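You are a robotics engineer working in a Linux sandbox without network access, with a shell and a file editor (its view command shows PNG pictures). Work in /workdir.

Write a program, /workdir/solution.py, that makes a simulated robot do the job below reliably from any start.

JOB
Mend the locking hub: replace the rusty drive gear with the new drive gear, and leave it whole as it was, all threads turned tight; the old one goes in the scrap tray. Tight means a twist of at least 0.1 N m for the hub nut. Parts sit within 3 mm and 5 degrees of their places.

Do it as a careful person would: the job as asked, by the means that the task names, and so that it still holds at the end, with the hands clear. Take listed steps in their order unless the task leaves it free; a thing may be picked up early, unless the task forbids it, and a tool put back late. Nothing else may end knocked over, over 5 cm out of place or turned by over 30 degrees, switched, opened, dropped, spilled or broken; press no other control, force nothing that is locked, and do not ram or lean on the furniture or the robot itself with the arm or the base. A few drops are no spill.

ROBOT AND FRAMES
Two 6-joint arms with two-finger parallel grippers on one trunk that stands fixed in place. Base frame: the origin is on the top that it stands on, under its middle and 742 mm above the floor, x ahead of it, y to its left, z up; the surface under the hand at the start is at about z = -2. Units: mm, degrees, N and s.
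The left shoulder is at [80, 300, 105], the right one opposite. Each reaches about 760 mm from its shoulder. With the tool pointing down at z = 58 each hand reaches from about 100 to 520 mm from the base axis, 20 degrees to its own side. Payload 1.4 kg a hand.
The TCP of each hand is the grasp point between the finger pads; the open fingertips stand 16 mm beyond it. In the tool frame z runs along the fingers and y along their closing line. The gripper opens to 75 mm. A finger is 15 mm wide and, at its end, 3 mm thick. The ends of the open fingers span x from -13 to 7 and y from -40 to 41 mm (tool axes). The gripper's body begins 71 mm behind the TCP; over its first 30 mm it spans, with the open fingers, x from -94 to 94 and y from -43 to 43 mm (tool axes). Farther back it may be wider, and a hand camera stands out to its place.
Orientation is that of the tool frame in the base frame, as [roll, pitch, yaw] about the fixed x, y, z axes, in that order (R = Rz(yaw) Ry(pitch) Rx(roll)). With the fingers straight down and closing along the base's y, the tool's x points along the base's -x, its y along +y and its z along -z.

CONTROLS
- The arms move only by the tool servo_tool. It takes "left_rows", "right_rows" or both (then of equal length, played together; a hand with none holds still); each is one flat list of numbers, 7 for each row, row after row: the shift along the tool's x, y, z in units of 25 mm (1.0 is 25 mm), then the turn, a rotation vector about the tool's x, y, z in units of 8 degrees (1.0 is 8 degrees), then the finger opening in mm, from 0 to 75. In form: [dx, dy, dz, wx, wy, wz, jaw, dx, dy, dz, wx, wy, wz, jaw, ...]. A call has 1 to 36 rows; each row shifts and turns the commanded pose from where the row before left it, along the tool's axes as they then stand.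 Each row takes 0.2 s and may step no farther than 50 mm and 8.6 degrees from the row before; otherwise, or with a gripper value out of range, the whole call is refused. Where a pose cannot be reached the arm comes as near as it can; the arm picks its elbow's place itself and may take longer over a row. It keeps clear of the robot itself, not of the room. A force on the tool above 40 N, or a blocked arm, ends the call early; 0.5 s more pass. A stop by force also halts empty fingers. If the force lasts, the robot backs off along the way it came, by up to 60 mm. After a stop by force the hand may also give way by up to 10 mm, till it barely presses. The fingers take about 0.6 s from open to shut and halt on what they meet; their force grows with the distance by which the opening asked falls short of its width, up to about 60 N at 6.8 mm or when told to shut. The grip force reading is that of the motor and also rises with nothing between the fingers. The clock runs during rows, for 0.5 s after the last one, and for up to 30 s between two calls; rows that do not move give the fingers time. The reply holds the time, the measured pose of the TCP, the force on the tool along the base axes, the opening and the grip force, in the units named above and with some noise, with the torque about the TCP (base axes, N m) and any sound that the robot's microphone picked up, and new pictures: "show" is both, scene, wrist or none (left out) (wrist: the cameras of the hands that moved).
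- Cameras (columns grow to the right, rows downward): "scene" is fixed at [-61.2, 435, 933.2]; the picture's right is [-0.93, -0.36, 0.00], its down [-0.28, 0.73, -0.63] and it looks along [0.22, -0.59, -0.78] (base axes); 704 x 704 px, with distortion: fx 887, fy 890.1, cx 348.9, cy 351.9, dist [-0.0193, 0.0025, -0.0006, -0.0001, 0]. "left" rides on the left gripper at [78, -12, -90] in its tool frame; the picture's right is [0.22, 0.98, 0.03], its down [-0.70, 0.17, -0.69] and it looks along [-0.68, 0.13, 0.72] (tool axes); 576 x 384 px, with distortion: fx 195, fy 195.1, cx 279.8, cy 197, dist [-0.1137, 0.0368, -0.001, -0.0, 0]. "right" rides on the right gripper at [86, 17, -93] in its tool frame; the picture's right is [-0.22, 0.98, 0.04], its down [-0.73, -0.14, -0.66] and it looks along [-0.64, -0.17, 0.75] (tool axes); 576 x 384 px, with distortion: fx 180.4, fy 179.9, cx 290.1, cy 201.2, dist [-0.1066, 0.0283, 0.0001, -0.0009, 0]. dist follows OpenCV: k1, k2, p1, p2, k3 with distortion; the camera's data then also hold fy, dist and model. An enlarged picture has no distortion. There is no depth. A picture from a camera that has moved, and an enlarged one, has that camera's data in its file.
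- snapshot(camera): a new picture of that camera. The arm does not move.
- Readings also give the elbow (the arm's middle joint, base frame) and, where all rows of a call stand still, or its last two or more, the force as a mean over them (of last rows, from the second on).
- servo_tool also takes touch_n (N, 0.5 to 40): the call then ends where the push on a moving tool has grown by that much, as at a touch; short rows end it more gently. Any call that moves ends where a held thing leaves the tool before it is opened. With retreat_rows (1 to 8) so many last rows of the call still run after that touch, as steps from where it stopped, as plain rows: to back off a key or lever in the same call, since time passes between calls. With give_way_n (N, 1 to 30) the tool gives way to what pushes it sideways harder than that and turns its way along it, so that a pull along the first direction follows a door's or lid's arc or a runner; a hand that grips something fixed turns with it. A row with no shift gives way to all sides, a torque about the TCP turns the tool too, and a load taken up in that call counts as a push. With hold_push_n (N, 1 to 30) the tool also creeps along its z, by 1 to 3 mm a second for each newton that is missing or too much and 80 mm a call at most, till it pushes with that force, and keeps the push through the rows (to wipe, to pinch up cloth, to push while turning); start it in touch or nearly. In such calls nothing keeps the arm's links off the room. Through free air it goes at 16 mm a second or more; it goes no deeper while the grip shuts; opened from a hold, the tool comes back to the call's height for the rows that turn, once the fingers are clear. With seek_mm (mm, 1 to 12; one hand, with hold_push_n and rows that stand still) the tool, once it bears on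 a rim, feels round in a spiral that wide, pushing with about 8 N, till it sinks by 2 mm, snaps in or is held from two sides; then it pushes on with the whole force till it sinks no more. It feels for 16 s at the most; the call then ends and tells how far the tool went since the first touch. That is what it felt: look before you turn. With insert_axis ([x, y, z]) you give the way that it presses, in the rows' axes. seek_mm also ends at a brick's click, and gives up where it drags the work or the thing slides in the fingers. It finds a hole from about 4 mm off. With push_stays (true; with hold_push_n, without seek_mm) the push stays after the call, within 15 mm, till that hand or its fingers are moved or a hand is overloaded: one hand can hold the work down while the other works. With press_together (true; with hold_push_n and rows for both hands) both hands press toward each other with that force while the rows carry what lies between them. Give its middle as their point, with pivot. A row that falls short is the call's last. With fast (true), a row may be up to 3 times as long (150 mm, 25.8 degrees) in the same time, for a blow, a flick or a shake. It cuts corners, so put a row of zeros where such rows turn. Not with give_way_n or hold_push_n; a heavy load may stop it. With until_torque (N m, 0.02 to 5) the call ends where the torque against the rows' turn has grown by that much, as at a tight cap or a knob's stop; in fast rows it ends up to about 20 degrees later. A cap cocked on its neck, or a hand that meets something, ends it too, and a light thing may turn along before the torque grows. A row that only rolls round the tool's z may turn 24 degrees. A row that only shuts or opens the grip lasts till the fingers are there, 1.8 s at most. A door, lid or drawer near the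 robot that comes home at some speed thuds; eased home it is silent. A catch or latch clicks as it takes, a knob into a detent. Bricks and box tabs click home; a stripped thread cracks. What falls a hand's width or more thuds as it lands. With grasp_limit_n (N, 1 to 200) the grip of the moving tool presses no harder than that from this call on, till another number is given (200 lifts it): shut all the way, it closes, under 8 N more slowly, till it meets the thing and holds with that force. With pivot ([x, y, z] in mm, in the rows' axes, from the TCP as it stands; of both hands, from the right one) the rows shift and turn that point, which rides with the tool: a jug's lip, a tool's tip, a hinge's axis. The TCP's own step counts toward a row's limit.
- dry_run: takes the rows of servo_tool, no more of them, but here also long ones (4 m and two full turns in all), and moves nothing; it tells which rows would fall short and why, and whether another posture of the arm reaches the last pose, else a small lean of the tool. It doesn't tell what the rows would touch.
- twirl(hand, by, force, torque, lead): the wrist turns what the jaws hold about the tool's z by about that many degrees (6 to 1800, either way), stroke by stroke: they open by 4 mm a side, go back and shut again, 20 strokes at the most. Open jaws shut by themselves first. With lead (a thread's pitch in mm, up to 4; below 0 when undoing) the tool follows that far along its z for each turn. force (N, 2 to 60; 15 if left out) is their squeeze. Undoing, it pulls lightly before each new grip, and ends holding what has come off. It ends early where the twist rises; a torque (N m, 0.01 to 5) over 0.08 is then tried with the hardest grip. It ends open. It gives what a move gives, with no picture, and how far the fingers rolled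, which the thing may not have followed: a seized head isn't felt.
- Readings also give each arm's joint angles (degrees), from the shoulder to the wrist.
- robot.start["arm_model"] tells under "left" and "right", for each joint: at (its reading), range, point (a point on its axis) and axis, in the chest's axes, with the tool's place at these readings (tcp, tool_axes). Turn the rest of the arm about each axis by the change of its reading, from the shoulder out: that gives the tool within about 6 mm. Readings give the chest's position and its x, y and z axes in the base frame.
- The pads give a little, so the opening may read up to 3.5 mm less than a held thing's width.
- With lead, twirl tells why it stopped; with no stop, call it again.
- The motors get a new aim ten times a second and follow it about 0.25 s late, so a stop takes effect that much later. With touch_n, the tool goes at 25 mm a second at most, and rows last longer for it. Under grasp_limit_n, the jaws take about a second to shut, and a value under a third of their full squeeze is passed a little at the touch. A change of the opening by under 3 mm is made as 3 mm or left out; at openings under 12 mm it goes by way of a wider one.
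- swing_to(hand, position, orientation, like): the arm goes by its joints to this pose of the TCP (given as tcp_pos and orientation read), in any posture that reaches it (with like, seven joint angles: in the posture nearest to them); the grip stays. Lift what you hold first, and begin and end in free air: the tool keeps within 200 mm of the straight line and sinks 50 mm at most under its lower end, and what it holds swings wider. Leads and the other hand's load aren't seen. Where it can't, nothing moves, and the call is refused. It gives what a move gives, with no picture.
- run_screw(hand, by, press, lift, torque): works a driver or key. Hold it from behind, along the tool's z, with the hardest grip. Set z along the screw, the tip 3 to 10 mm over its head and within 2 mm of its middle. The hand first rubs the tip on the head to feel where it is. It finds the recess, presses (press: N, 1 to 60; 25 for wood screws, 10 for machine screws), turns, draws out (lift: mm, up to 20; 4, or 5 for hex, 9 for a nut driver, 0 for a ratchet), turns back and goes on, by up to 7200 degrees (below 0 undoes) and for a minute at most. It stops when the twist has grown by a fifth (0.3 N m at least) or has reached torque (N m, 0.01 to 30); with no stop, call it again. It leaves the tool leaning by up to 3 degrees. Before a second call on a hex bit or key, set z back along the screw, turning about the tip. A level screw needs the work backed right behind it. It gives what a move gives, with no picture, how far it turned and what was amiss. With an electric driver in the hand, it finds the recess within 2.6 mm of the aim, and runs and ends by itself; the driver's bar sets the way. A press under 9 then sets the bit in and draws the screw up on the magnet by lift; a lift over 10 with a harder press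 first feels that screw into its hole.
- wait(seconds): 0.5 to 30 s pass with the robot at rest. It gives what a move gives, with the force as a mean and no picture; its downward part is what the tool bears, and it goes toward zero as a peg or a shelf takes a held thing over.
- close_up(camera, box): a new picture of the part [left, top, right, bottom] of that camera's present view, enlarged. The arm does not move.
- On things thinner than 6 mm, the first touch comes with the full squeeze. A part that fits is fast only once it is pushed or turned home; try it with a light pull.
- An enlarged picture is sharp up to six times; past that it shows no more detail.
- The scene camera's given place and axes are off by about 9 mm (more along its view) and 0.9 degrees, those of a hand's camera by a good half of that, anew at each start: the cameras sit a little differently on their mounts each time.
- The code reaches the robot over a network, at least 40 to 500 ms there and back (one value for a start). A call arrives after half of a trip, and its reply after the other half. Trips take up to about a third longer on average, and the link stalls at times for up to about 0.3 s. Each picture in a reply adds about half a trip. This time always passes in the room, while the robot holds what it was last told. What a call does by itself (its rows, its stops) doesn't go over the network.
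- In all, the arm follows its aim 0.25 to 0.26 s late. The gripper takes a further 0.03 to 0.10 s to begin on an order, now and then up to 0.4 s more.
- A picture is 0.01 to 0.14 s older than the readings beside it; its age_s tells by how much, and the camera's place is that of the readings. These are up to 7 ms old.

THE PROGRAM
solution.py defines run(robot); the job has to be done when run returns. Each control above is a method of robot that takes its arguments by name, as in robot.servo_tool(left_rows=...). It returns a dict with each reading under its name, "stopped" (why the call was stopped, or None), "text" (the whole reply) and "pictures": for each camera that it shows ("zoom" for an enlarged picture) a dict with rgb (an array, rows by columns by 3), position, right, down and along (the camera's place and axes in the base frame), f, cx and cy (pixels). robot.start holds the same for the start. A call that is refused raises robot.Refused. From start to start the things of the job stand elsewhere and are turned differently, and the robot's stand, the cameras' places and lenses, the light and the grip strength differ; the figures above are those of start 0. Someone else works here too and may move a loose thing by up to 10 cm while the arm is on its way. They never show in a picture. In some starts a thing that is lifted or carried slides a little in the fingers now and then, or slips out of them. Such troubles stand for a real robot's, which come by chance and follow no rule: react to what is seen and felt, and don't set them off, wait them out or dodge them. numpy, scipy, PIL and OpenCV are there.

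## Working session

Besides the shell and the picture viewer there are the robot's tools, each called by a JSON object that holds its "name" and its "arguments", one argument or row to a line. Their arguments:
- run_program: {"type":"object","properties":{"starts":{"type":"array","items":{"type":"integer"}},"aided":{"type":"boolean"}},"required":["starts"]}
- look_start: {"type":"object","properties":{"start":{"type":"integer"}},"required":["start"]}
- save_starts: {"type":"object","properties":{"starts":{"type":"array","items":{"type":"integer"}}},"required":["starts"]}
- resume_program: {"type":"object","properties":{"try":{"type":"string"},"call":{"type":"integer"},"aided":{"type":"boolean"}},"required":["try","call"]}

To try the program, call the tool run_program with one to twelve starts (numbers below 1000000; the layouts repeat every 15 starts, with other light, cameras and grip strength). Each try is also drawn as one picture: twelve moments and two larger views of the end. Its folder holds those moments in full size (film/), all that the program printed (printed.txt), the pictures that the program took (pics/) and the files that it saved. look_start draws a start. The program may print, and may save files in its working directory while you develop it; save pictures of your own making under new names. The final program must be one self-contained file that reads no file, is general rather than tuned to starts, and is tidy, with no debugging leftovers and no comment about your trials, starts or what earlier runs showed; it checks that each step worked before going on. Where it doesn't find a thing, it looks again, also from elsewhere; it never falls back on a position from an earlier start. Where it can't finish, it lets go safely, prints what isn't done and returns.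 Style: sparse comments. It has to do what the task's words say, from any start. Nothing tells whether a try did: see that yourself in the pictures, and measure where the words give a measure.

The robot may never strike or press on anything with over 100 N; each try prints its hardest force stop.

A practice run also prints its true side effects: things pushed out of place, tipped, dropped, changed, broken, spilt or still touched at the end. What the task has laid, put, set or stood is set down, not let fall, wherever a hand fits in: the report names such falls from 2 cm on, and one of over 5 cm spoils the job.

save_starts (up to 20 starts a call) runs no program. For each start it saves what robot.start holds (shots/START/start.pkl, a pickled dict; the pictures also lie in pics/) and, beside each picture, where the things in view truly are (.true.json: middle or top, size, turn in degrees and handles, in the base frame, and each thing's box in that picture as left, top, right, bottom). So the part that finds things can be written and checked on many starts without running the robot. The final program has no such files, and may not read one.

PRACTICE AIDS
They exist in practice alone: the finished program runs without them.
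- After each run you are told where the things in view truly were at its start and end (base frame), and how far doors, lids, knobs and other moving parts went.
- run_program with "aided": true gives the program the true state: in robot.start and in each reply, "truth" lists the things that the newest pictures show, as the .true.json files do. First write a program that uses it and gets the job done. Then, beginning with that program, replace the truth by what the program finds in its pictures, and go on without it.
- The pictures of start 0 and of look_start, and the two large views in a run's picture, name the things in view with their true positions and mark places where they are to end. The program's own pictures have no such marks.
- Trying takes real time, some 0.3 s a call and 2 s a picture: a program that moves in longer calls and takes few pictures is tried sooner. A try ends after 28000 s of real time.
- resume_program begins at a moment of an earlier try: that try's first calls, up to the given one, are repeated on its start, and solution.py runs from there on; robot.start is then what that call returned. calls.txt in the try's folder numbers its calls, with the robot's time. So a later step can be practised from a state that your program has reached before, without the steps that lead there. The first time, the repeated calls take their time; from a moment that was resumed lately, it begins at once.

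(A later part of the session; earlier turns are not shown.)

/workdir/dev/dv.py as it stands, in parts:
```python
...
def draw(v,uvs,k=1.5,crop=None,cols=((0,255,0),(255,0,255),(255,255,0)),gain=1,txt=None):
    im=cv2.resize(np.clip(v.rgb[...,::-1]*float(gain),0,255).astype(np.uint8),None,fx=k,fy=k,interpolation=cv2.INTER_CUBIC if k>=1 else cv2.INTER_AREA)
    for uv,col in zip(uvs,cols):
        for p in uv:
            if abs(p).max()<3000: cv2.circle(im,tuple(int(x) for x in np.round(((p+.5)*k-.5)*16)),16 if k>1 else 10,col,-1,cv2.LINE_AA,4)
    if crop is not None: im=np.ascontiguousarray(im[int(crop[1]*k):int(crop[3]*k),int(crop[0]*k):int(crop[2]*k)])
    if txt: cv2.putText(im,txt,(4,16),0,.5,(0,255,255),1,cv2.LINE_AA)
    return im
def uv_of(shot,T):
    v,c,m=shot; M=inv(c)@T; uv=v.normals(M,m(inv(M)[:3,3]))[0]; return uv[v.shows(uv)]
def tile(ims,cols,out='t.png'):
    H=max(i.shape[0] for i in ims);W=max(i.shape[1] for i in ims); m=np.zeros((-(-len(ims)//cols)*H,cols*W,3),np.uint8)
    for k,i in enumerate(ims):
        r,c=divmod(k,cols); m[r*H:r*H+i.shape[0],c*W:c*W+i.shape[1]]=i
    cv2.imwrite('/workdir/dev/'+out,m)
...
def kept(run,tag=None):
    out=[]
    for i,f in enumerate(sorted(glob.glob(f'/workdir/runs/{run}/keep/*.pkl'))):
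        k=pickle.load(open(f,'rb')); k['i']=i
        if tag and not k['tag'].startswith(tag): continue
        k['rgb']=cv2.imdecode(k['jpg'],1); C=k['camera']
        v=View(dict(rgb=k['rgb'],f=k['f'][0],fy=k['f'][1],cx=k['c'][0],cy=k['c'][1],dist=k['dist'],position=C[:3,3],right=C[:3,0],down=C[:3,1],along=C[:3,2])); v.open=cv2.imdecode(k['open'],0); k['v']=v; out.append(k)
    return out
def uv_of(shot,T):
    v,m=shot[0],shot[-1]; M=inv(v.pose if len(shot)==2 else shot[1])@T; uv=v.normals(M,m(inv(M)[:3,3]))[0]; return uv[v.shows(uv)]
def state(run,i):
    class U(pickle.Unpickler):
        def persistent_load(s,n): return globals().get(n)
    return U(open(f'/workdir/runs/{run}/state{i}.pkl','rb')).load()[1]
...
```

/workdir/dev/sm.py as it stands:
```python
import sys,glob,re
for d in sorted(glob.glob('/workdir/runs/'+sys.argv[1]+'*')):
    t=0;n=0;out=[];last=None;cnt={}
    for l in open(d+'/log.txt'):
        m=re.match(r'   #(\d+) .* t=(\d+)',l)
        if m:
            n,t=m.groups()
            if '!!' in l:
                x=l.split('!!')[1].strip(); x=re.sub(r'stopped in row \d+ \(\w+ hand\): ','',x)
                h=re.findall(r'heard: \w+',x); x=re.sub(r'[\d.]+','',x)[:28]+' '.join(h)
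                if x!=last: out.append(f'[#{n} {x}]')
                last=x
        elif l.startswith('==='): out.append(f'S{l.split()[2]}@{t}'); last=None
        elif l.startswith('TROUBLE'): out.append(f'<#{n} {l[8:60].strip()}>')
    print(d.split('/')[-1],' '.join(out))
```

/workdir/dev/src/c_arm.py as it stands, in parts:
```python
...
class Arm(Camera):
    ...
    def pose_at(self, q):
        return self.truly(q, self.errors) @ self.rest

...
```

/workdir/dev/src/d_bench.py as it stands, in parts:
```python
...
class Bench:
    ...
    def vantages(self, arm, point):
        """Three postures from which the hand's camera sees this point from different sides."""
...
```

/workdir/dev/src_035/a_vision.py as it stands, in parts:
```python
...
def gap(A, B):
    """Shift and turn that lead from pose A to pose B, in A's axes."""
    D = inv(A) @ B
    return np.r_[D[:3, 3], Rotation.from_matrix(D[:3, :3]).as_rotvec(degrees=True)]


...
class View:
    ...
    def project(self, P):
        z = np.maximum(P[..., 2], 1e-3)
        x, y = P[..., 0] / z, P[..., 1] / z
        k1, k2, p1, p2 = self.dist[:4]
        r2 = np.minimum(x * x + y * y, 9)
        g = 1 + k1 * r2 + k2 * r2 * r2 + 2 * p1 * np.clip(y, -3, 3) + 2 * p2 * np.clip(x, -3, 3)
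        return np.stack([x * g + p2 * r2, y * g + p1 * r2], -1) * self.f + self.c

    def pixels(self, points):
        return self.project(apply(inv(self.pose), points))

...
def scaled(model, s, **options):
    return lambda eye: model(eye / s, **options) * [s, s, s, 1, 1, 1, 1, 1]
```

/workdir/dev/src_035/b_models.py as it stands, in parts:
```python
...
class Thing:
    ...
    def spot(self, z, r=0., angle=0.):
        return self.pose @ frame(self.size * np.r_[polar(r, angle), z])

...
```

{"name": "run_program", "arguments": {
  "starts": [108,105,111,113,114,116,121,122,123,130],
  "aided": true
}}

```text
start 108: the program ran to its end; ended at 2089 s after 1394 calls; force stops 0; side effects: none; picture: runs/039_start108/film.png
truly, at the start (base frame, mm): new drive gear middle [-31.0, 105.0, 8.0], turned -101.0 degrees; hub cap middle [173.0, -36.0, 92.0], turned -80.0 degrees; hub nut middle [204.0, -31.0, 117.0], turned 115.0 degrees; hub nut middle [139.0, -7.0, 117.0], turned 3.0 degrees; hub nut middle [151.0, -75.0, 116.0], turned 11.0 degrees; scrap top [267.0, -374.0, 0.0], turned -35.0 degrees; scrap tray middle [267.0, -374.0, 10.0], turned -35.0 degrees; washer rest middle [237.0, 207.0, 10.0], turned -111.0 degrees; brake cleaner can middle [455.0, 524.0, 95.0], turned -26.0 degrees; brake cleaner can cap middle [455.0, 524.0, 188.0], turned -26.0 degrees; leaflet middle [471.0, 7.0, 127.0], turned -76.0 degrees; wheel studs box middle [656.0, -433.0, 21.0], turned -66.0 degrees
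truly, at the end (base frame, mm): new drive gear middle [164.0, -37.0, 71.0], turned -110.0 degrees; hub cap middle [173.0, -36.0, 92.0], turned -81.0 degrees; hub nut middle [204.0, -31.0, 115.0], turned -65.0 degrees; hub nut middle [139.0, -7.0, 115.0], turned -97.0 degrees; hub nut middle [151.0, -75.0, 115.0], turned -54.0 degrees; rusty drive gear middle [265.0, -362.0, 12.0], turned -78.0 degrees; scrap top [267.0, -374.0, 0.0], turned -35.0 degrees; scrap tray middle [267.0, -374.0, 11.0], turned -35.0 degrees; washer rest middle [237.0, 207.0, 10.0], turned -111.0 degrees; leaflet middle [471.0, 7.0, 127.0], turned -76.0 degrees

start 105: the program ran to its end; ended at 2282 s after 1151 calls; force stops 0; side effects: none; picture: runs/039_start105/film.png
truly, at the start (base frame, mm): new drive gear middle [131.0, -8.0, 8.0], turned -134.0 degrees; hub cap middle [184.0, -167.0, 83.0], turned -95.0 degrees; hub nut middle [211.0, -169.0, 106.0], turned -41.0 degrees; hub nut middle [161.0, -134.0, 105.0], turned -137.0 degrees; hub nut middle [156.0, -195.0, 105.0], turned -49.0 degrees; scrap top [239.0, -418.0, 2.0], turned -100.0 degrees; brake cleaner can middle [576.0, 336.0, 91.0], turned -70.0 degrees; leaflet middle [492.0, -107.0, 128.0], turned -90.0 degrees; scrap tray middle [239.0, -418.0, 13.0], turned -100.0 degrees; washer rest middle [306.0, -22.0, 10.0], turned -119.0 degrees; oxygen sensor box middle [787.0, 283.0, 27.0], turned 107.0 degrees
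truly, at the end (base frame, mm): new drive gear middle [176.0, -166.0, 64.0], turned 175.0 degrees; hub cap middle [184.0, -166.0, 83.0], turned -94.0 degrees; hub nut middle [211.0, -169.0, 104.0], turned 2.0 degrees; hub nut middle [161.0, -134.0, 104.0], turned -98.0 degrees; hub nut middle [156.0, -195.0, 104.0], turned -132.0 degrees; rusty drive gear middle [252.0, -422.0, 12.0], turned -91.0 degrees; scrap top [239.0, -418.0, 2.0], turned -100.0 degrees; scrap tray middle [239.0, -418.0, 13.0], turned -100.0 degrees; brake cleaner can middle [576.0, 336.0, 91.0], turned -70.0 degrees; leaflet middle [492.0, -107.0, 128.0], turned -90.0 degrees; washer rest middle [306.0, -22.0, 10.0], turned -119.0 degrees

start 111: the program ran to its end; ended at 2631 s after 1693 calls; force stops 0; side effects: none; picture: runs/039_start111/film.png
truly, at the start (base frame, mm): new drive gear middle [263.0, -11.0, 9.0], turned 129.0 degrees; hub cap middle [96.0, 95.0, 87.0], turned 82.0 degrees; hub nut middle [68.0, 100.0, 110.0], turned -45.0 degrees; hub nut middle [118.0, 60.0, 108.0], turned 82.0 degrees; hub nut middle [127.0, 123.0, 108.0], turned 82.0 degrees; scrap top [227.0, 474.0, 3.0], turned 138.0 degrees; scrap tray middle [227.0, 474.0, 13.0], turned 138.0 degrees
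truly, at the end (base frame, mm): hub cap middle [96.0, 95.0, 87.0], turned 81.0 degrees; hub nut middle [68.0, 100.0, 108.0], turned 93.0 degrees; hub nut middle [118.0, 60.0, 108.0], turned 18.0 degrees; hub nut middle [127.0, 123.0, 108.0], turned -159.0 degrees; rusty drive gear middle [221.0, 463.0, 13.0], turned -132.0 degrees; scrap top [227.0, 474.0, 3.0], turned 138.0 degrees; scrap tray middle [227.0, 474.0, 13.0], turned 138.0 degrees; washer rest middle [-55.0, -113.0, 11.0], turned 67.0 degrees

start 113: the program ran to its end; ended at 181 s after 80 calls; force stops 0; side effects: none; picture: runs/039_start113/film.png
truly, at the start (base frame, mm): new drive gear middle [-17.0, 118.0, 1.0], turned -81.0 degrees; hub cap middle [192.0, -42.0, 74.0], turned -78.0 degrees; hub nut middle [218.0, -36.0, 96.0], turned -144.0 degrees; hub nut middle [161.0, -18.0, 96.0], turned -6.0 degrees; hub nut middle [173.0, -76.0, 97.0], turned -97.0 degrees; washer rest middle [275.0, 204.0, 3.0], turned 148.0 degrees; brake cleaner can middle [476.0, 548.0, 93.0], turned -84.0 degrees; scrap tray middle [194.0, -428.0, 5.0], turned -91.0 degrees; brake cleaner can cap middle [476.0, 548.0, 189.0], turned -84.0 degrees; leaflet middle [490.0, 26.0, 124.0], turned -92.0 degrees; wheel studs box middle [676.0, -455.0, 18.0], turned -55.0 degrees; oxygen sensor box middle [678.0, 566.0, 19.0], turned 87.0 degrees
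truly, at the end (base frame, mm): new drive gear middle [-17.0, 118.0, 1.0], turned -81.0 degrees; hub cap middle [192.0, -42.0, 74.0], turned -78.0 degrees; hub nut middle [218.0, -36.0, 96.0], turned -144.0 degrees; hub nut middle [161.0, -18.0, 96.0], turned -6.0 degrees; hub nut middle [173.0, -76.0, 97.0], turned -97.0 degrees; scrap top [194.0, -428.0, -5.0], turned -91.0 degrees; scrap tray middle [194.0, -428.0, 5.0], turned -91.0 degrees; leaflet middle [490.0, 26.0, 124.0], turned -92.0 degrees
bringing the new gear within reach ^^^^^^^^^^^^^^^^^^^^^^^^^^^^^^^^^^^^^^^^^^^^^^^^^^
  File "solution.py", line 1023, in route
    raise Stuck("there is no clear way for the hand")
<run_path>.Stuck: there is no clear way for the hand

start 114: the program ran to its end; ended at 2063 s after 1128 calls; force stops 0; side effects: none; picture: runs/039_start114/film.png
truly, at the start (base frame, mm): new drive gear middle [133.0, -9.0, 2.0], turned -100.0 degrees; hub cap middle [190.0, -121.0, 76.0], turned -87.0 degrees; hub nut middle [216.0, -120.0, 98.0], turned -147.0 degrees; hub nut middle [163.0, -93.0, 96.0], turned -87.0 degrees; hub nut middle [166.0, -153.0, 97.0], turned -124.0 degrees; scrap top [274.0, -542.0, -3.0], turned -124.0 degrees; leaflet middle [480.0, -166.0, 123.0], turned -78.0 degrees; brake cleaner can middle [564.0, 396.0, 98.0], turned -29.0 degrees; brake cleaner can cap middle [564.0, 396.0, 198.0], turned -29.0 degrees; washer rest middle [279.0, 115.0, 4.0], turned -109.0 degrees; scrap tray middle [274.0, -542.0, 7.0], turned -124.0 degrees; wheel studs box middle [613.0, -656.0, 16.0], turned -100.0 degrees
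truly, at the end (base frame, mm): new drive gear middle [182.0, -122.0, 58.0], turned -177.0 degrees; hub cap middle [189.0, -121.0, 76.0], turned -87.0 degrees; hub nut middle [216.0, -120.0, 96.0], turned -59.0 degrees; hub nut middle [163.0, -93.0, 96.0], turned 29.0 degrees; hub nut middle [166.0, -153.0, 96.0], turned -160.0 degrees; rusty drive gear middle [257.0, -528.0, 7.0], turned -112.0 degrees; scrap top [274.0, -542.0, -3.0], turned -124.0 degrees; scrap tray middle [274.0, -542.0, 7.0], turned -124.0 degrees; brake cleaner can cap middle [564.0, 396.0, 198.0], turned -29.0 degrees; brake cleaner can middle [564.0, 396.0, 98.0], turned -29.0 degrees; washer rest middle [279.0, 115.0, 4.0], turned -109.0 degrees; leaflet middle [480.0, -166.0, 123.0], turned -78.0 degrees

start 116: the program ran to its end; ended at 1867 s after 980 calls; force stops 0; side effects: none; picture: runs/039_start116/film.png
truly, at the start (base frame, mm): new drive gear middle [234.0, 269.0, 4.0], turned -85.0 degrees; hub cap middle [199.0, 136.0, 77.0], turned -99.0 degrees; hub nut middle [226.0, 132.0, 98.0], turned -142.0 degrees; hub nut middle [179.0, 170.0, 97.0], turned -99.0 degrees; hub nut middle [170.0, 111.0, 99.0], turned 58.0 degrees; scrap top [135.0, -133.0, -2.0], turned -110.0 degrees; washer rest middle [322.0, 268.0, 6.0], turned -73.0 degrees; wheel studs box middle [484.0, -395.0, 18.0], turned -66.0 degrees; leaflet middle [469.0, 136.0, 128.0], turned -101.0 degrees; headlamp bulb box middle [667.0, -396.0, 51.0], turned 118.0 degrees; scrap tray middle [135.0, -133.0, 9.0], turned -110.0 degrees; brake cleaner can middle [692.0, 583.0, 100.0], turned -131.0 degrees; brake cleaner can cap middle [692.0, 583.0, 200.0], turned -131.0 degrees
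truly, at the end (base frame, mm): hub cap middle [199.0, 137.0, 77.0], turned -99.0 degrees; hub nut middle [226.0, 132.0, 97.0], turned -84.0 degrees; hub nut middle [179.0, 170.0, 97.0], turned -27.0 degrees; hub nut middle [170.0, 111.0, 97.0], turned -159.0 degrees; rusty drive gear middle [140.0, -130.0, 8.0], turned -140.0 degrees; scrap top [135.0, -133.0, -2.0], turned -110.0 degrees; washer rest middle [322.0, 268.0, 6.0], turned -73.0 degrees; wheel studs box middle [484.0, -395.0, 18.0], turned -66.0 degrees; scrap tray middle [135.0, -133.0, 9.0], turned -110.0 degrees; leaflet middle [469.0, 136.0, 128.0], turned -101.0 degrees

start 121: the program ran to its end; ended at 2201 s after 980 calls; force stops 0; side effects: none; picture: runs/039_start121/film.png
truly, at the start (base frame, mm): new drive gear middle [203.0, -135.0, 6.0], turned 111.0 degrees; hub cap middle [134.0, 50.0, 86.0], turned 82.0 degrees; hub nut middle [105.0, 54.0, 109.0], turned 142.0 degrees; hub nut middle [156.0, 14.0, 107.0], turned 82.0 degrees; hub nut middle [165.0, 78.0, 108.0], turned -47.0 degrees; scrap top [250.0, 434.0, -1.0], turned 105.0 degrees; scrap tray middle [250.0, 434.0, 9.0], turned 105.0 degrees
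truly, at the end (base frame, mm): bronze washer middle [142.0, 48.0, 53.0], turned 82.0 degrees; new drive gear middle [203.0, -135.0, 6.0], turned 111.0 degrees; return spring middle [306.0, 163.0, 3.0], turned 83.0 degrees; hub cap middle [23.0, 538.0, 30.0], turned -121.0 degrees; hub nut middle [285.0, 229.0, 1.0], turned -164.0 degrees; hub nut middle [286.0, 306.0, 1.0], turned 152.0 degrees; hub nut middle [-142.0, 134.0, 1.0], turned 129.0 degrees; rusty drive gear middle [251.0, 424.0, 10.0], turned -147.0 degrees; scrap top [250.0, 434.0, -1.0], turned 105.0 degrees; scrap tray middle [250.0, 434.0, 9.0], turned 105.0 degrees
fitting the new gear ^^^^^^^^^^^^^^^^^^^^^^^^^^^^^^^^^^^^
  File "solution.py", line 1395, in pick
    raise Stuck(f"the {thing.name} isn't where it seems to be")
<run_path>.Stuck: the new gear isn't where it seems to be

start 122: the program ran to its end; ended at 1629 s after 903 calls; force stops 0; side effects: none; picture: runs/039_start122/film.png
truly, at the start (base frame, mm): new drive gear middle [160.0, 332.0, 6.0], turned -132.0 degrees; hub cap middle [207.0, 119.0, 87.0], turned -94.0 degrees; hub nut middle [237.0, 117.0, 111.0], turned 12.0 degrees; hub nut middle [182.0, 154.0, 110.0], turned 168.0 degrees; hub nut middle [177.0, 88.0, 110.0], turned 126.0 degrees; scrap top [167.0, -122.0, -1.0], turned -132.0 degrees; washer rest middle [323.0, 320.0, 8.0], turned -101.0 degrees; leaflet middle [479.0, 114.0, 138.0], turned -94.0 degrees; wheel studs box middle [575.0, -390.0, 21.0], turned -93.0 degrees; scrap tray middle [167.0, -122.0, 9.0], turned -132.0 degrees; headlamp bulb box middle [757.0, -342.0, 46.0], turned 135.0 degrees; headlamp bulb box middle [755.0, -497.0, 46.0], turned 144.0 degrees
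truly, at the end (base frame, mm): hub cap middle [207.0, 119.0, 87.0], turned -94.0 degrees; hub nut middle [237.0, 117.0, 109.0], turned -143.0 degrees; hub nut middle [182.0, 154.0, 109.0], turned -80.0 degrees; hub nut middle [177.0, 88.0, 109.0], turned 143.0 degrees; rusty drive gear middle [159.0, -103.0, 10.0], turned -135.0 degrees; scrap top [167.0, -122.0, -1.0], turned -132.0 degrees; washer rest middle [323.0, 320.0, 8.0], turned -101.0 degrees; scrap tray middle [167.0, -122.0, 9.0], turned -132.0 degrees; leaflet middle [479.0, 114.0, 138.0], turned -94.0 degrees; wheel studs box middle [575.0, -390.0, 21.0], turned -93.0 degrees

start 123: the program ran to its end; ended at 2065 s after 1129 calls; force stops 0; side effects: none; picture: runs/039_start123/film.png
truly, at the start (base frame, mm): new drive gear middle [-31.0, 105.0, 8.0], turned -101.0 degrees; hub cap middle [173.0, -36.0, 92.0], turned -80.0 degrees; hub nut middle [204.0, -31.0, 117.0], turned 115.0 degrees; hub nut middle [139.0, -7.0, 117.0], turned 3.0 degrees; hub nut middle [151.0, -75.0, 116.0], turned 11.0 degrees; scrap top [267.0, -374.0, 0.0], turned -35.0 degrees; scrap tray middle [267.0, -374.0, 10.0], turned -35.0 degrees; washer rest middle [237.0, 207.0, 10.0], turned -111.0 degrees; brake cleaner can middle [455.0, 524.0, 95.0], turned -26.0 degrees; brake cleaner can cap middle [455.0, 524.0, 188.0], turned -26.0 degrees; leaflet middle [471.0, 7.0, 127.0], turned -76.0 degrees; wheel studs box middle [656.0, -433.0, 21.0], turned -66.0 degrees
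truly, at the end (base frame, mm): new drive gear middle [164.0, -37.0, 71.0], turned -110.0 degrees; hub cap middle [173.0, -36.0, 92.0], turned -80.0 degrees; hub nut middle [204.0, -31.0, 115.0], turned -65.0 degrees; hub nut middle [139.0, -7.0, 115.0], turned -106.0 degrees; hub nut middle [151.0, -75.0, 115.0], turned -54.0 degrees; rusty drive gear middle [268.0, -374.0, 12.0], turned -81.0 degrees; scrap top [267.0, -374.0, 0.0], turned -35.0 degrees; scrap tray middle [267.0, -374.0, 11.0], turned -35.0 degrees; washer rest middle [237.0, 207.0, 10.0], turned -111.0 degrees; leaflet middle [471.0, 7.0, 127.0], turned -76.0 degrees

start 130: the program ran to its end; ended at 1912 s after 1324 calls; force stops 0; side effects: none; picture: runs/039_start130/film.png
truly, at the start (base frame, mm): new drive gear middle [232.0, -7.0, 5.0], turned 75.0 degrees; hub cap middle [101.0, 89.0, 85.0], turned 79.0 degrees; hub nut middle [73.0, 95.0, 109.0], turned -130.0 degrees; hub nut middle [122.0, 52.0, 107.0], turned 79.0 degrees; hub nut middle [135.0, 116.0, 110.0], turned 21.0 degrees; scrap top [247.0, 348.0, -2.0], turned 79.0 degrees; scrap tray middle [247.0, 348.0, 9.0], turned 79.0 degrees
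truly, at the end (base frame, mm): return spring middle [109.0, 87.0, 84.0], turned 79.0 degrees; hub cap middle [101.0, 88.0, 85.0], turned 79.0 degrees; hub nut middle [73.0, 95.0, 107.0], turned 53.0 degrees; hub nut middle [122.0, 52.0, 107.0], turned 35.0 degrees; hub nut middle [135.0, 116.0, 107.0], turned 36.0 degrees; rusty drive gear middle [267.0, 338.0, 9.0], turned -169.0 degrees; scrap top [247.0, 348.0, -2.0], turned 79.0 degrees; scrap tray middle [247.0, 348.0, 9.0], turned 79.0 degrees; leaflet middle [-154.0, 171.0, 120.0], turned 89.0 degrees
```

```bash
cd /workdir/dev; python3 sm.py 039 | sed -E 's/ \[#[0-9]+ the torque grew by the amoun\]//g; s/ S[0-9]+@[0-9]+//g' | cut -c1-420; grep -v '^   #' ../runs/039_start121/log.txt | sed -n '/=== step 8/,$p' | head -24 | cut -c1-170; grep "^park\|discern" ../runs/039_start121/log.txt | head -12;  grep -v '#miss' ../runs/039_start113/log.txt | sed -n '/^tray/,$p' | sed -E 's/ T=[^ ]+//' | head -20 | cut -c1-170
```

```text
039_start105 <#586 Stuck('the fingers missed the nut') [('fasten', 1724> [#754 the held thing left the tool] <#754 Stuck('the nut slipped out of the fingers') [('faste>
039_start108 [#639 the held thing left the tool] <#639 Stuck('the new gear slipped out of the fingers') [('> [#1257 the held thing left the tool] <#1257 Stuck('the nut slipped out of the fingers') [('faste>
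039_start111
039_start113 [#76 right hand out of reach, app] <#76 Stuck("the arm would meet the robot's body") [('brin> <#80 Stuck('there is no clear way for the hand') [('bring> <#80 Stuck('there is no clear way for the hand') [('bring> <#80 Stuck('there is no clear way for the hand') [('bring> <#80 Stuck('there is no clear way for the hand') [('bring> <#80 Stuck('there is no clear way for the hand') [('bring> <#80 Stuck('there 
039_start114 <#170 Stuck("a nut isn't on its stud") [('remove', 1551),>
039_start116
039_start121 <#616 Stuck("the new gear isn't where it seems to be") [('> <#676 Stuck("the new gear isn't where it seems to be") [('> <#736 Stuck("the new gear isn't where it seems to be") [('> <#796 Stuck("the new gear isn't where it seems to be") [('> <#856 Stuck("the new gear isn't where it seems to be") [('> <#916 Stuck("the new gear isn't where it seems to be") [('> <#976 Stuck("the new gear isn't where it seems 
039_start122
039_start123
039_start130
=== step 8 begins after call 560 cpu 49 rss 260
inspect new gear left 0.19 [  8.99  -8.76  -0.11   0.22   0.05 -26.11]
discern new gear scene 0.57 [ 218.15 -127.33   12.5 ] [ 214.9  -120.95    1.34] 0.23 ('T', [203.0, -135.0, 6.0], 111.0, 0)
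inspect new gear left 0.2 [12.13 -5.74 -0.25 -0.56  0.22 25.13]
discern new gear scene 0.58 [ 217.92 -129.99   12.5 ] [ 215.   -121.13    1.63] 0.2 ('T', [203.0, -135.0, 6.0], 111.0, 0)
inspect new gear left 0.2 [13.34 -4.58  2.05 -0.33 -0.3  -9.71]
discern new gear scene 0.59 [ 218.02 -130.16   12.5 ] [ 214.95 -121.04    1.48] 0.18 ('T', [203.0, -135.0, 6.0], 111.0, 0)
inspect new gear left 0.2 [ 7.83 -4.71  3.17 -0.69  0.23 22.11]
discern new gear scene 0.58 [ 217.97 -130.07   12.5 ] [ 214.98 -121.1     1.57] 0.19 ('T', [203.0, -135.0, 6.0], 111.0, 0)
inspect new gear left 0.19 [11.5  -4.97  0.45 -0.33  0.09 17.44]
discern new gear scene 0.58 [ 218.   -130.13   12.5 ] [ 214.98 -121.09    1.57] 0.18 ('T', [203.0, -135.0, 6.0], 111.0, 0)
TROUBLE Stuck("the new gear isn't where it seems to be") [('install', 1605), ('fetch', 1544), ('pick', 1395)]
inspect new gear left 0.19 [11.64 -5.59 -0.22 -0.27 -0.25 21.31]
discern new gear scene 0.58 [ 217.99 -130.12   12.5 ] [ 214.99 -121.1     1.59] 0.2 ('T', [203.0, -135.0, 6.0], 111.0, 0)
inspect new gear left 0.2 [13.15 -4.07  1.99 -0.11 -0.2  -9.43]
discern new gear scene 0.58 [ 218.01 -130.14   12.5 ] [ 214.98 -121.08    1.54] 0.19 ('T', [203.0, -135.0, 6.0], 111.0, 0)
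inspect new gear left 0.21 [  9.53  -9.99  -0.68   0.08   0.03 -23.74]
discern new gear scene 0.58 [ 217.99 -130.11   12.5 ] [ 214.99 -121.11    1.59] 0.2 ('T', [203.0, -135.0, 6.0], 111.0, 0)
inspect new gear left 0.19 [13.31 -3.9  -1.34 -0.04  0.52 12.8 ]
discern new gear scene 0.58 [ 218.01 -130.14   12.5 ] [ 214.98 -121.09    1.57] 0.19 ('T', [203.0, -135.0, 6.0], 111.0, 0)
inspect new gear left 0.2 [  9.39  -9.86  -0.51   0.13  -0.43 -24.98]
discern new gear scene 0.58 [ 217.99 -130.12   12.5 ] [ 214.99 -121.11    1.6 ] 0.19 ('T', [203.0, -135.0, 6.0], 111.0, 0)
TROUBLE Stuck("the new gear isn't where it seems to be") [('install', 1605), ('fetch', 1544), ('pick', 1395)]
inspect new gear left 0.2 [ 10.47 -12.05  -2.68   0.48   0.19 -25.65]
discern new gear scene 0.57 [ 220.  -129.    12.5] [ 215.13 -121.3     1.92] 0.19 ('T', [203.0, -135.0, 6.0], 111.0, 0)
park nut [296. 240.] 0
park nut [296. 312.] 0
park nut [-136.  132.] 0
park cap [ 20. 552.] 0
park spring [320. 168.] 0
discern new gear scene 0.57 [ 218.15 -127.33   12.5 ] [ 214.9  -120.95    1.34] 0.23 ('T', [203.0, -135.0, 6.0], 111.0, 0)
discern new gear scene 0.58 [ 217.92 -129.99   12.5 ] [ 215.   -121.13    1.63] 0.2 ('T', [203.0, -135.0, 6.0], 111.0, 0)
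discern new gear scene 0.59 [ 218.02 -130.16   12.5 ] [ 214.95 -121.04    1.48] 0.18 ('T', [203.0, -135.0, 6.0], 111.0, 0)
discern new gear scene 0.58 [ 217.97 -130.07   12.5 ] [ 214.98 -121.1     1.57] 0.19 ('T', [203.0, -135.0, 6.0], 111.0, 0)
discern new gear scene 0.58 [ 218.   -130.13   12.5 ] [ 214.98 -121.09    1.57] 0.18 ('T', [203.0, -135.0, 6.0], 111.0, 0)
discern new gear scene 0.58 [ 217.99 -130.12   12.5 ] [ 214.99 -121.1     1.59] 0.2 ('T', [203.0, -135.0, 6.0], 111.0, 0)
tray [ 182.   -428.     -3.32] 90.0 [128. 172.]
   #68 se l 36  t=143 p=-76.0,139.0,207.2 o=-179.2,16.0,49.6 F=-0.9,-2.0,0.8 j=74.6 g=0.0
   #69 se l 2  t=144 p=-75.9,139.4,206.7 o=-179.3,15.9,49.6 F=-0.3,-0.6,0.5 j=74.6 g=0.0
discern new gear left 0.83 [-26.   111.     6.39] [-25.58 107.22   4.78] 0.81 ('T', [-17.0, 118.0, 1.0], -81.0, 0)
=== step 1 begins after call 71 cpu 23 rss 268
   #72 se l 36  t=159 p=256.2,387.6,208.3 o=-179.5,16.8,-155.4 F=0.8,-0.1,1.1 j=74.6 g=0.0
   #73 se l 2  t=160 p=256.2,387.6,208.3 o=-179.5,16.8,-155.4 F=0.1,0.0,0.2 j=74.6 g=0.0
   #74 se r 29  t=166 p=-16.6,119.1,63.1 o=178.9,-27.8,-161.5 F=0.7,-0.1,1.5 j=57.0 g=0.1
inspect new gear right 0.86 [ 9.92 -0.23  3.    0.03 -0.51  0.31]
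   #76 se r 4  t=168 p=-16.6,119.1,63.1 o=178.9,-27.8,-161.5 F=0.8,-0.2,2.4 j=57.0 g=0.0 !!  right hand out of reach, approached as far as the arm can: row 1 (row 1: the 
TROUBLE Stuck("the arm would meet the robot's body") [('bring', 1537), ('pick', 1402), ('settle', 809), ('move', 799), ('follow', 761), ('play', 784)]
   #77 se r 1 grasp_=200 t=168 p=-17.7,118.2,64.2 o=179.0,-27.9,-161.5 F=0.9,1.0,-0.3 j=65.0 g=0.2
   #78 se r 3  t=170 p=-19.6,116.8,77.4 o=179.5,-28.1,-161.4 F=0.0,-1.5,0.5 j=65.0 g=0.0
   #79 se r 30  t=180 p=246.7,-386.6,203.3 o=-179.3,14.3,155.9 F=-0.4,0.3,0.1 j=65.0 g=0.1
   #80 se l 1 grasp_=200 t=181 p=254.7,386.5,206.7 o=-179.5,15.8,-155.4 F=-0.5,-0.7,-0.9 j=56.6 g=0.1
TROUBLE Stuck('there is no clear way for the hand') [('bring', 1537), ('pick', 1387), ('travel', 1039), ('go', 1033), ('lead', 1029), ('route', 1023)]
TROUBLE Stuck('there is no clear way for the hand') [('bring', 1537), ('pick', 1387), ('travel', 1039), ('go', 1033), ('lead', 1029), ('route', 1023)]
TROUBLE Stuck('there is no clear way for the hand') [('bring', 1537), ('pick', 1387), ('travel', 1039), ('go', 1033), ('lead', 1029), ('route', 1023)]
TROUBLE Stuck('there is no clear way for the hand') [('bring', 1537), ('pick', 1387), ('travel', 1039), ('go', 1033), ('lead', 1029), ('route', 1023)]
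TROUBLE Stuck('there is no clear way for the hand') [('bring', 1537), ('pick', 1387), ('travel', 1039), ('go', 1033), ('lead', 1029), ('route', 1023)]
```

```bash
cd /workdir/dev && cat > m8.py <<'E'
from dv import *
K=kept('039_start121'); I=[k for k in K if k['tag']=='new gear'][:1]; W=[k for k in K if k['tag']=='wide new gear']
print([(k['i'],k['call'],[(round(h[0],2),h[1][:3,3].round()) for h in k['hints']]) for k in W[:9]])
ims=[draw(k['v'],[uv_of((k['v'],scaled(gear_edges,k['s'])),k['fit'])],576/k['v'].size[0]) for k in I]
ims+=[draw(k['v'],[k['v'].pixels(np.array([h[1][:3,3] for h in k['hints']]+[[215,-121,10]]))],1) for k in W[:3]]
tile(ims,2)
E
python3 m8.py | sed 's/np.float64//g; s/array//g'; grep "^refit\|^behold\|^fingers" ../runs/039_start121/log.txt | head -24
```

```text
[(21, 68, [((0.04), ([ 241., -219.,    2.])), ((0.04), ([ -41., -156.,    2.]))]), (22, 70, [((0.08), ([127., -63.,   2.])), ((0.07), ([ 133., -168.,    2.]))]), (23, 73, [((0.03), ([ 349., -312.,    2.])), ((0.03), ([ 358., -243.,    2.]))]), (24, 74, [((0.45), ([ 220., -129.,    2.])), ((0.12), ([ 106., -240.,    2.])), ((0.45), ([ 220., -129.,    2.])), ((0.43), ([206., -52.,  28.])), ((0.4), ([100., -46.,  28.]))]), (106, 565, [((0.01), ([ 251., -169.,    2.])), ((0.01), ([ 251., -229.,    2.]))]), (107, 567, [((0.06), ([122., -64.,   2.])), ((0.04), ([ 140., -148.,    2.]))]), (108, 569, [((0.03), ([ 356., -253.,    2.])), ((0.03), ([ 251., -112.,    2.]))]), (109, 570, [((0.47), ([ 218., -127.,    2.])), ((0.13), ([ 107., -241.,    2.])), ((0.47), ([ 218., -127.,    2.])), ((0.45), ([240.,  51.,  36.])), ((0.42), ([207., -51.,  28.]))]), (112, 577, [((0.02), ([ 251., -172.,    2.])), ((0.02), ([ 251., -139.,    2.]))])]
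fingers 0.69 [ 0.66  2.97  6.31 -0.2  -0.31 -0.02]
behold left 0.77 0.77 [26.55  0.23  1.21  2.62 -3.44 95.03]
refit [148.    52.53   1.07] 172.39 101.3 2.36
fingers 0.76 [ 0.51  2.8   6.5  -0.25 -0.23 -0.19]
behold left 0.77 0.75 [ 0.82 -0.73 -1.48 -0.42 -0.14 -0.36]
refit [157.35  53.86   1.01] 172.98 102.5 3.61
fingers 0.71 [ 0.67  2.91  6.31 -0.28 -0.12 -0.06]
behold left 0.85 0.83 [ 0.48  2.36  1.44  0.31  0.41 -0.16]
refit [156.96  51.26   1.01] 172.71 100.4 6.27
fingers 0.67 [ 0.53  2.89  6.53 -0.19 -0.17  0.02]
behold left 0.76 0.74 [ 0.34 -0.34 -0.    0.01 -0.02  0.16]
refit [156.11  53.22   2.96] 172.65 100.4 6.19
fingers 0.38 [-3.18 -3.26  2.08  0.69 -0.1  -0.3 ]
behold right 0.0 0.0 [ 62.26  80.63   0.05  -0.01   0.02 -12.  ]
fingers 0.14 [-12.44  -2.75   1.04   0.58  -0.05  -1.14]
behold right 0.0 0.0 [-67.83 -36.98   0.     0.     0.   -12.  ]
fingers 0.39 [-3.37 -3.16  2.14  0.74  0.17 -0.13]
behold right 0.0 0.0 [-4.99  7.42  0.    0.    0.   -8.  ]
behold scene 0.74 0.69 [23.91 20.3   6.4   0.33 -0.07  0.2 ]
behold left 0.73 0.71 [ 2.5   1.1  -0.05 -0.02 -0.12 -0.33]
behold left 0.85 0.82 [ 0.87  4.47  0.11  0.33 -0.02 -0.  ]
behold left 0.8 0.78 [ 3.22  0.08 -1.23 -0.09 -0.18 -0.08]
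behold left 0.81 0.8 [-0.68  0.14  0.52  0.14 -0.27  0.41]
behold left 0.7 0.7 [ 1.26  1.34 -0.14 -0.01  0.07 -0.35]
```

View /workdir/dev/t.png

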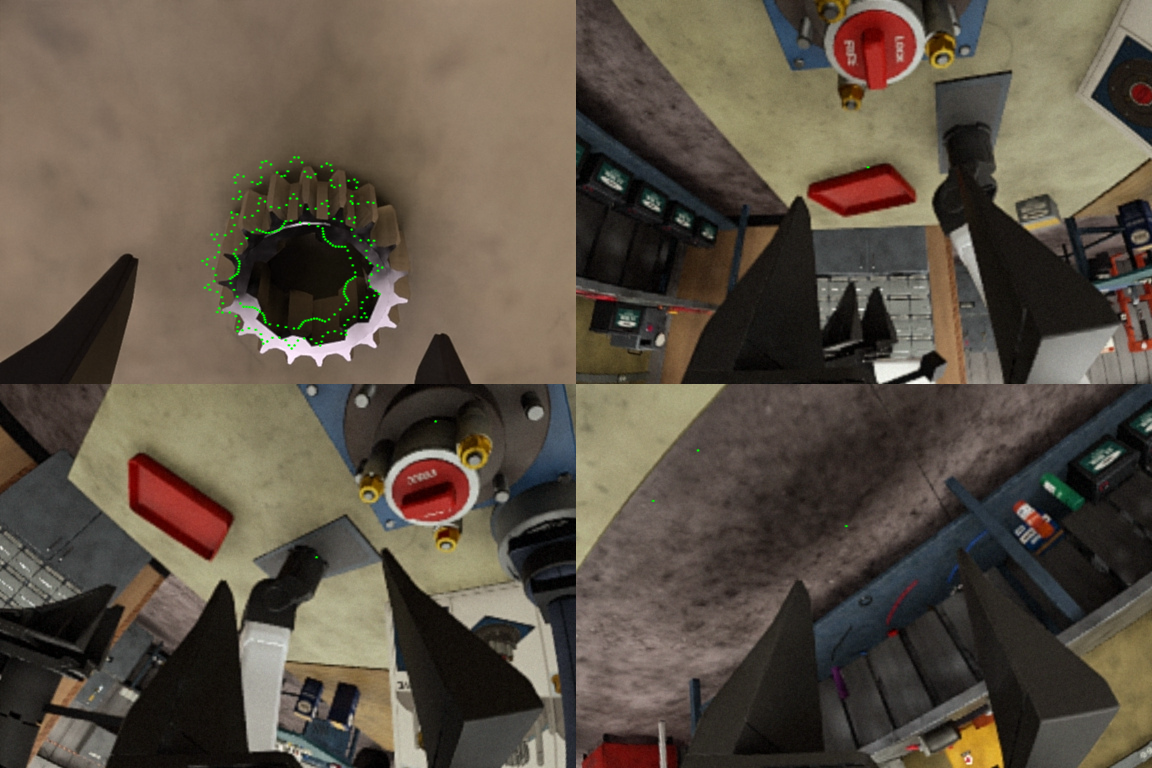

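```bash
cd /workdir/dev && grep " se r " ../runs/039_start121/log.txt | head -16 | sed -E 's/ T=[^ ]+//' | cut -c1-150; echo; grep " se r " ../runs/037_start106/log.txt | head -16 | sed -E 's/ T=[^ ]+//' | cut -c1-150 | tail -8; cat > m8.py <<'E'
from dv import *
for r in ('039_start121','037_start106'):
  for i in (0,1):
    job=state(r,i); a=job.arms[1]; print(a.q,a.zero,a.mount[:3,3],a.mount[:3,2],a.errors, gap(a.read,a.pose))
E
python3 m8.py
```

```text
   #2 se r 7  t=4 p=269.9,-297.0,149.5 o=-180.0,-0.2,-179.5 F=0.9,-0.4,1.2 j=75.0 g=0.0
   #3 se r 8  t=6 p=240.5,-385.9,205.1 o=-179.8,13.2,155.2 F=0.9,0.6,-0.6 j=75.0 g=0.0
   #17 se r 28  t=43 p=234.1,-472.7,215.9 o=167.0,0.0,34.9 F=0.2,0.3,-1.4 j=75.0 g=0.1
   #19 se r 14  t=46 p=305.0,-255.5,216.2 o=166.9,-0.5,89.8 F=-0.2,-0.7,1.3 j=75.0 g=0.0
   #21 se r 14  t=50 p=161.7,-76.8,215.3 o=166.9,0.2,145.2 F=-0.6,0.6,0.0 j=75.0 g=0.0
   #23 se r 28  t=56 p=236.4,-126.6,214.1 o=-167.2,-0.1,-34.9 F=-1.3,-0.7,-1.5 j=75.0 g=0.0
   #25 se r 13  t=59 p=303.7,-345.0,215.4 o=-166.9,0.0,-90.3 F=-0.1,0.8,0.1 j=75.0 g=0.0
   #27 se r 13  t=62 p=161.2,-522.8,215.1 o=-167.1,-0.1,-145.1 F=-0.8,0.9,-0.3 j=75.0 g=0.1
   #29 se r 15  t=66 p=243.2,-383.6,204.1 o=179.7,12.7,155.1 F=-0.8,-0.8,-0.5 j=75.0 g=0.1
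   #50 se r 13  t=100 p=366.9,-110.3,201.0 o=173.1,23.0,-166.8 F=-1.4,-1.0,0.3 j=75.0 g=0.2
   #54 se r 1 grasp_=200 t=102 p=367.2,-110.1,201.1 o=173.1,23.1,-166.8 F=-1.9,-2.0,-0.5 j=40.0 g=0.0
   #55 se r 5  t=103 p=372.7,-121.1,198.2 o=-179.9,23.4,-150.0 F=0.8,1.6,-0.2 j=40.0 g=0.1
   #59 se r 1 grasp_=200 t=105 p=372.8,-121.3,198.1 o=-179.9,23.7,-149.9 F=1.1,0.9,0.7 j=20.0 g=0.0
   #60 se r 13  t=108 p=377.0,-69.7,211.4 o=157.2,6.1,133.5 F=1.7,0.4,0.0 j=20.0 g=0.1
   #64 se r 13  t=112 p=240.2,-385.6,204.4 o=-179.6,12.8,155.3 F=0.5,-0.2,1.2 j=20.0 g=0.1
   #67 se r 23  t=128 p=149.4,49.1,200.3 o=-173.9,23.4,-86.5 F=-0.5,-0.9,-1.2 j=75.0 g=0.1

   #29 se r 15  t=73 p=243.2,-383.8,204.5 o=179.7,12.7,155.2 F=-0.2,0.0,-0.4 j=75.0 g=0.0
   #50 se r 22  t=112 p=156.0,44.7,197.1 o=-180.0,24.1,-105.6 F=-0.8,-1.4,-0.7 j=75.0 g=0.1
   #54 se r 1 grasp_=200 t=116 p=156.3,44.6,197.1 o=-179.8,24.1,-105.6 F=-0.9,-2.1,-1.7 j=40.0 g=0.0
   #55 se r 18  t=120 p=209.5,85.8,220.7 o=-157.2,-6.0,-1.2 F=0.9,1.5,0.2 j=40.0 g=0.0
   #59 se r 1 grasp_=200 t=124 p=209.9,85.9,220.7 o=-157.2,-6.1,-1.0 F=-0.2,1.0,0.0 j=20.0 g=0.2
   #60 se r 36  t=132 p=154.9,-58.5,216.8 o=167.5,-3.3,134.6 F=0.8,0.4,1.2 j=20.0 g=0.0
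   #61 se r 1  t=133 p=154.9,-58.5,216.8 o=167.5,-3.3,134.6 F=0.0,0.8,0.3 j=20.0 g=0.0
   #65 se r 19  t=140 p=233.1,-381.9,202.8 o=-179.0,11.5,155.4 F=-0.1,-1.3,1.0 j=20.0 g=0.0
[ 0.55 26.2  73.48 82.11 89.69  0.54] [ 0.51 26.2  73.51 82.11 89.64  0.51] [ 81.87  18.17 -89.98] [-0.59 -0.17  0.79] [0. 0. 0. 0. 0. 0. 0. 0. 0. 0. 0. 0. 0. 0. 0.] [-0. -0. -0. -0. -0. -0.]
[16.95  9.09 78.25 68.93 90.07 44.9 ] [ 0.51 26.2  73.51 82.11 89.64  0.51] [ 85.39  20.41 -92.23] [-0.6  -0.16  0.79] [0. 0. 0. 0. 0. 0. 0. 0. 0. 0. 0. 0. 0. 0. 0.] [-0. -0. -0.  0.  0.  0.]
[ 0.56 26.18 73.59 82.02 89.69  0.56] [ 0.5  26.25 73.43 82.15 89.65  0.5 ] [ 78.32  19.46 -88.48] [-0.64 -0.14  0.76] [0. 0. 0. 0. 0. 0. 0. 0. 0. 0. 0. 0. 0. 0. 0.] [-0. -0. -0. -0.  0.  0.]
[ 18.05 -15.12  98.77  84.93  90.64  -0.83] [ 0.5  26.25 73.43 82.15 89.65  0.5 ] [ 78.65  19.3  -92.39] [-0.65 -0.14  0.75] [-0.84 -0.08 -0.46 -1.02 -1.04  0.88  0.27 -0.07  0.05  0.19  0.71  0.17 -0.03  0.01  0.06] [-7.04  1.54 -1.35 -0.84 -1.55  1.64]
```

```bash
cd /workdir/dev && ls ../runs/039_start121/pics | head -8; cat > m8.py <<'E'
from dv import *
job=state('039_start121',1); a=job.arms[1]; v=a.lens; print(v.f,v.c,v.dist,v.size,a.mount,job.hub.at,job.hub.spot(40)[:3,3],job.bench.level)
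for p in (job.hub.spot(40)[:3,3],np.r_[218,-127,0]):
  for q in job.bench.vantages(a,p):
    P=inv(a.pose_at(q)@a.mount)@np.r_[p,1]; print(q,a.pose_at(q)[:3,3],P,a.lens.project(P))
for k in kept('039_start121','wide')[:4]: print(k['near'],k['camera'][:3,3])
E
python3 m8.py
```

```text
000_left.json
000_left.png
000_right.json
000_right.png
000_scene.json
000_scene.png
007_left.json
007_left.png
[289.7 291.1] [296.9 184.7] [-0.08 -0.   -0.    0.    0.  ] [576 384] [[ -0.25  -0.76  -0.6   85.39]
 [  0.97  -0.19  -0.16  20.41]
 [  0.01  -0.62   0.79 -92.23]
 [  0.     0.     0.     1.  ]] [156.11  53.22   2.96] [156.11  53.22  43.12] 1.9607605845050808
[29.79  8.84 78.43 68.72 90.01 15.  ] [ 367.99 -110.64  200.61] [ 142.74 -253.21   45.47    1.  ] [321.48 142.11]
[29.79  8.84 78.43 68.72 90.01  0.  ] [ 372.46 -121.21  200.  ] [ 216.35 -218.51   71.46    1.  ] [320.66 160.61]
[29.79  8.84 78.43 68.72 90.01 75.  ] [377.21 -69.48 213.27] [-182.04 -224.7    73.82    1.  ] [285.08 166.52]
[ 77.6    8.84  78.43  68.72  90.01 -15.  ] [148.77  50.48 200.61] [ -98.59 -241.34   80.38    1.  ] [291.28 165.45]
[ 77.6    8.84  78.43  68.72  90.01 -75.  ] [185.29  71.58 213.28] [ 192.4  -209.98   99.78    1.  ] [374.43  99.81]
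[17.6   8.84 78.43 68.72 90.01 30.  ] [ 401.64 -168.56  202.4 ] [ -88.7  -244.36   77.83    1.  ] [291.75 164.54]
[ 205. -144.] [126.32 -66.45 248.56]
[ 205. -144.] [246.49 -20.51 280.04]
[ 205. -144.] [ 309.07 -113.61  270.22]
[ 205. -144.] [ 434.81 -561.02  744.47]
```

{"name": "save_starts", "arguments": {
  "starts": [121]
}}

```text
shots/121: start.pkl, pics/000_scene.true.json, pics/000_right.true.json, pics/000_left.true.json
```

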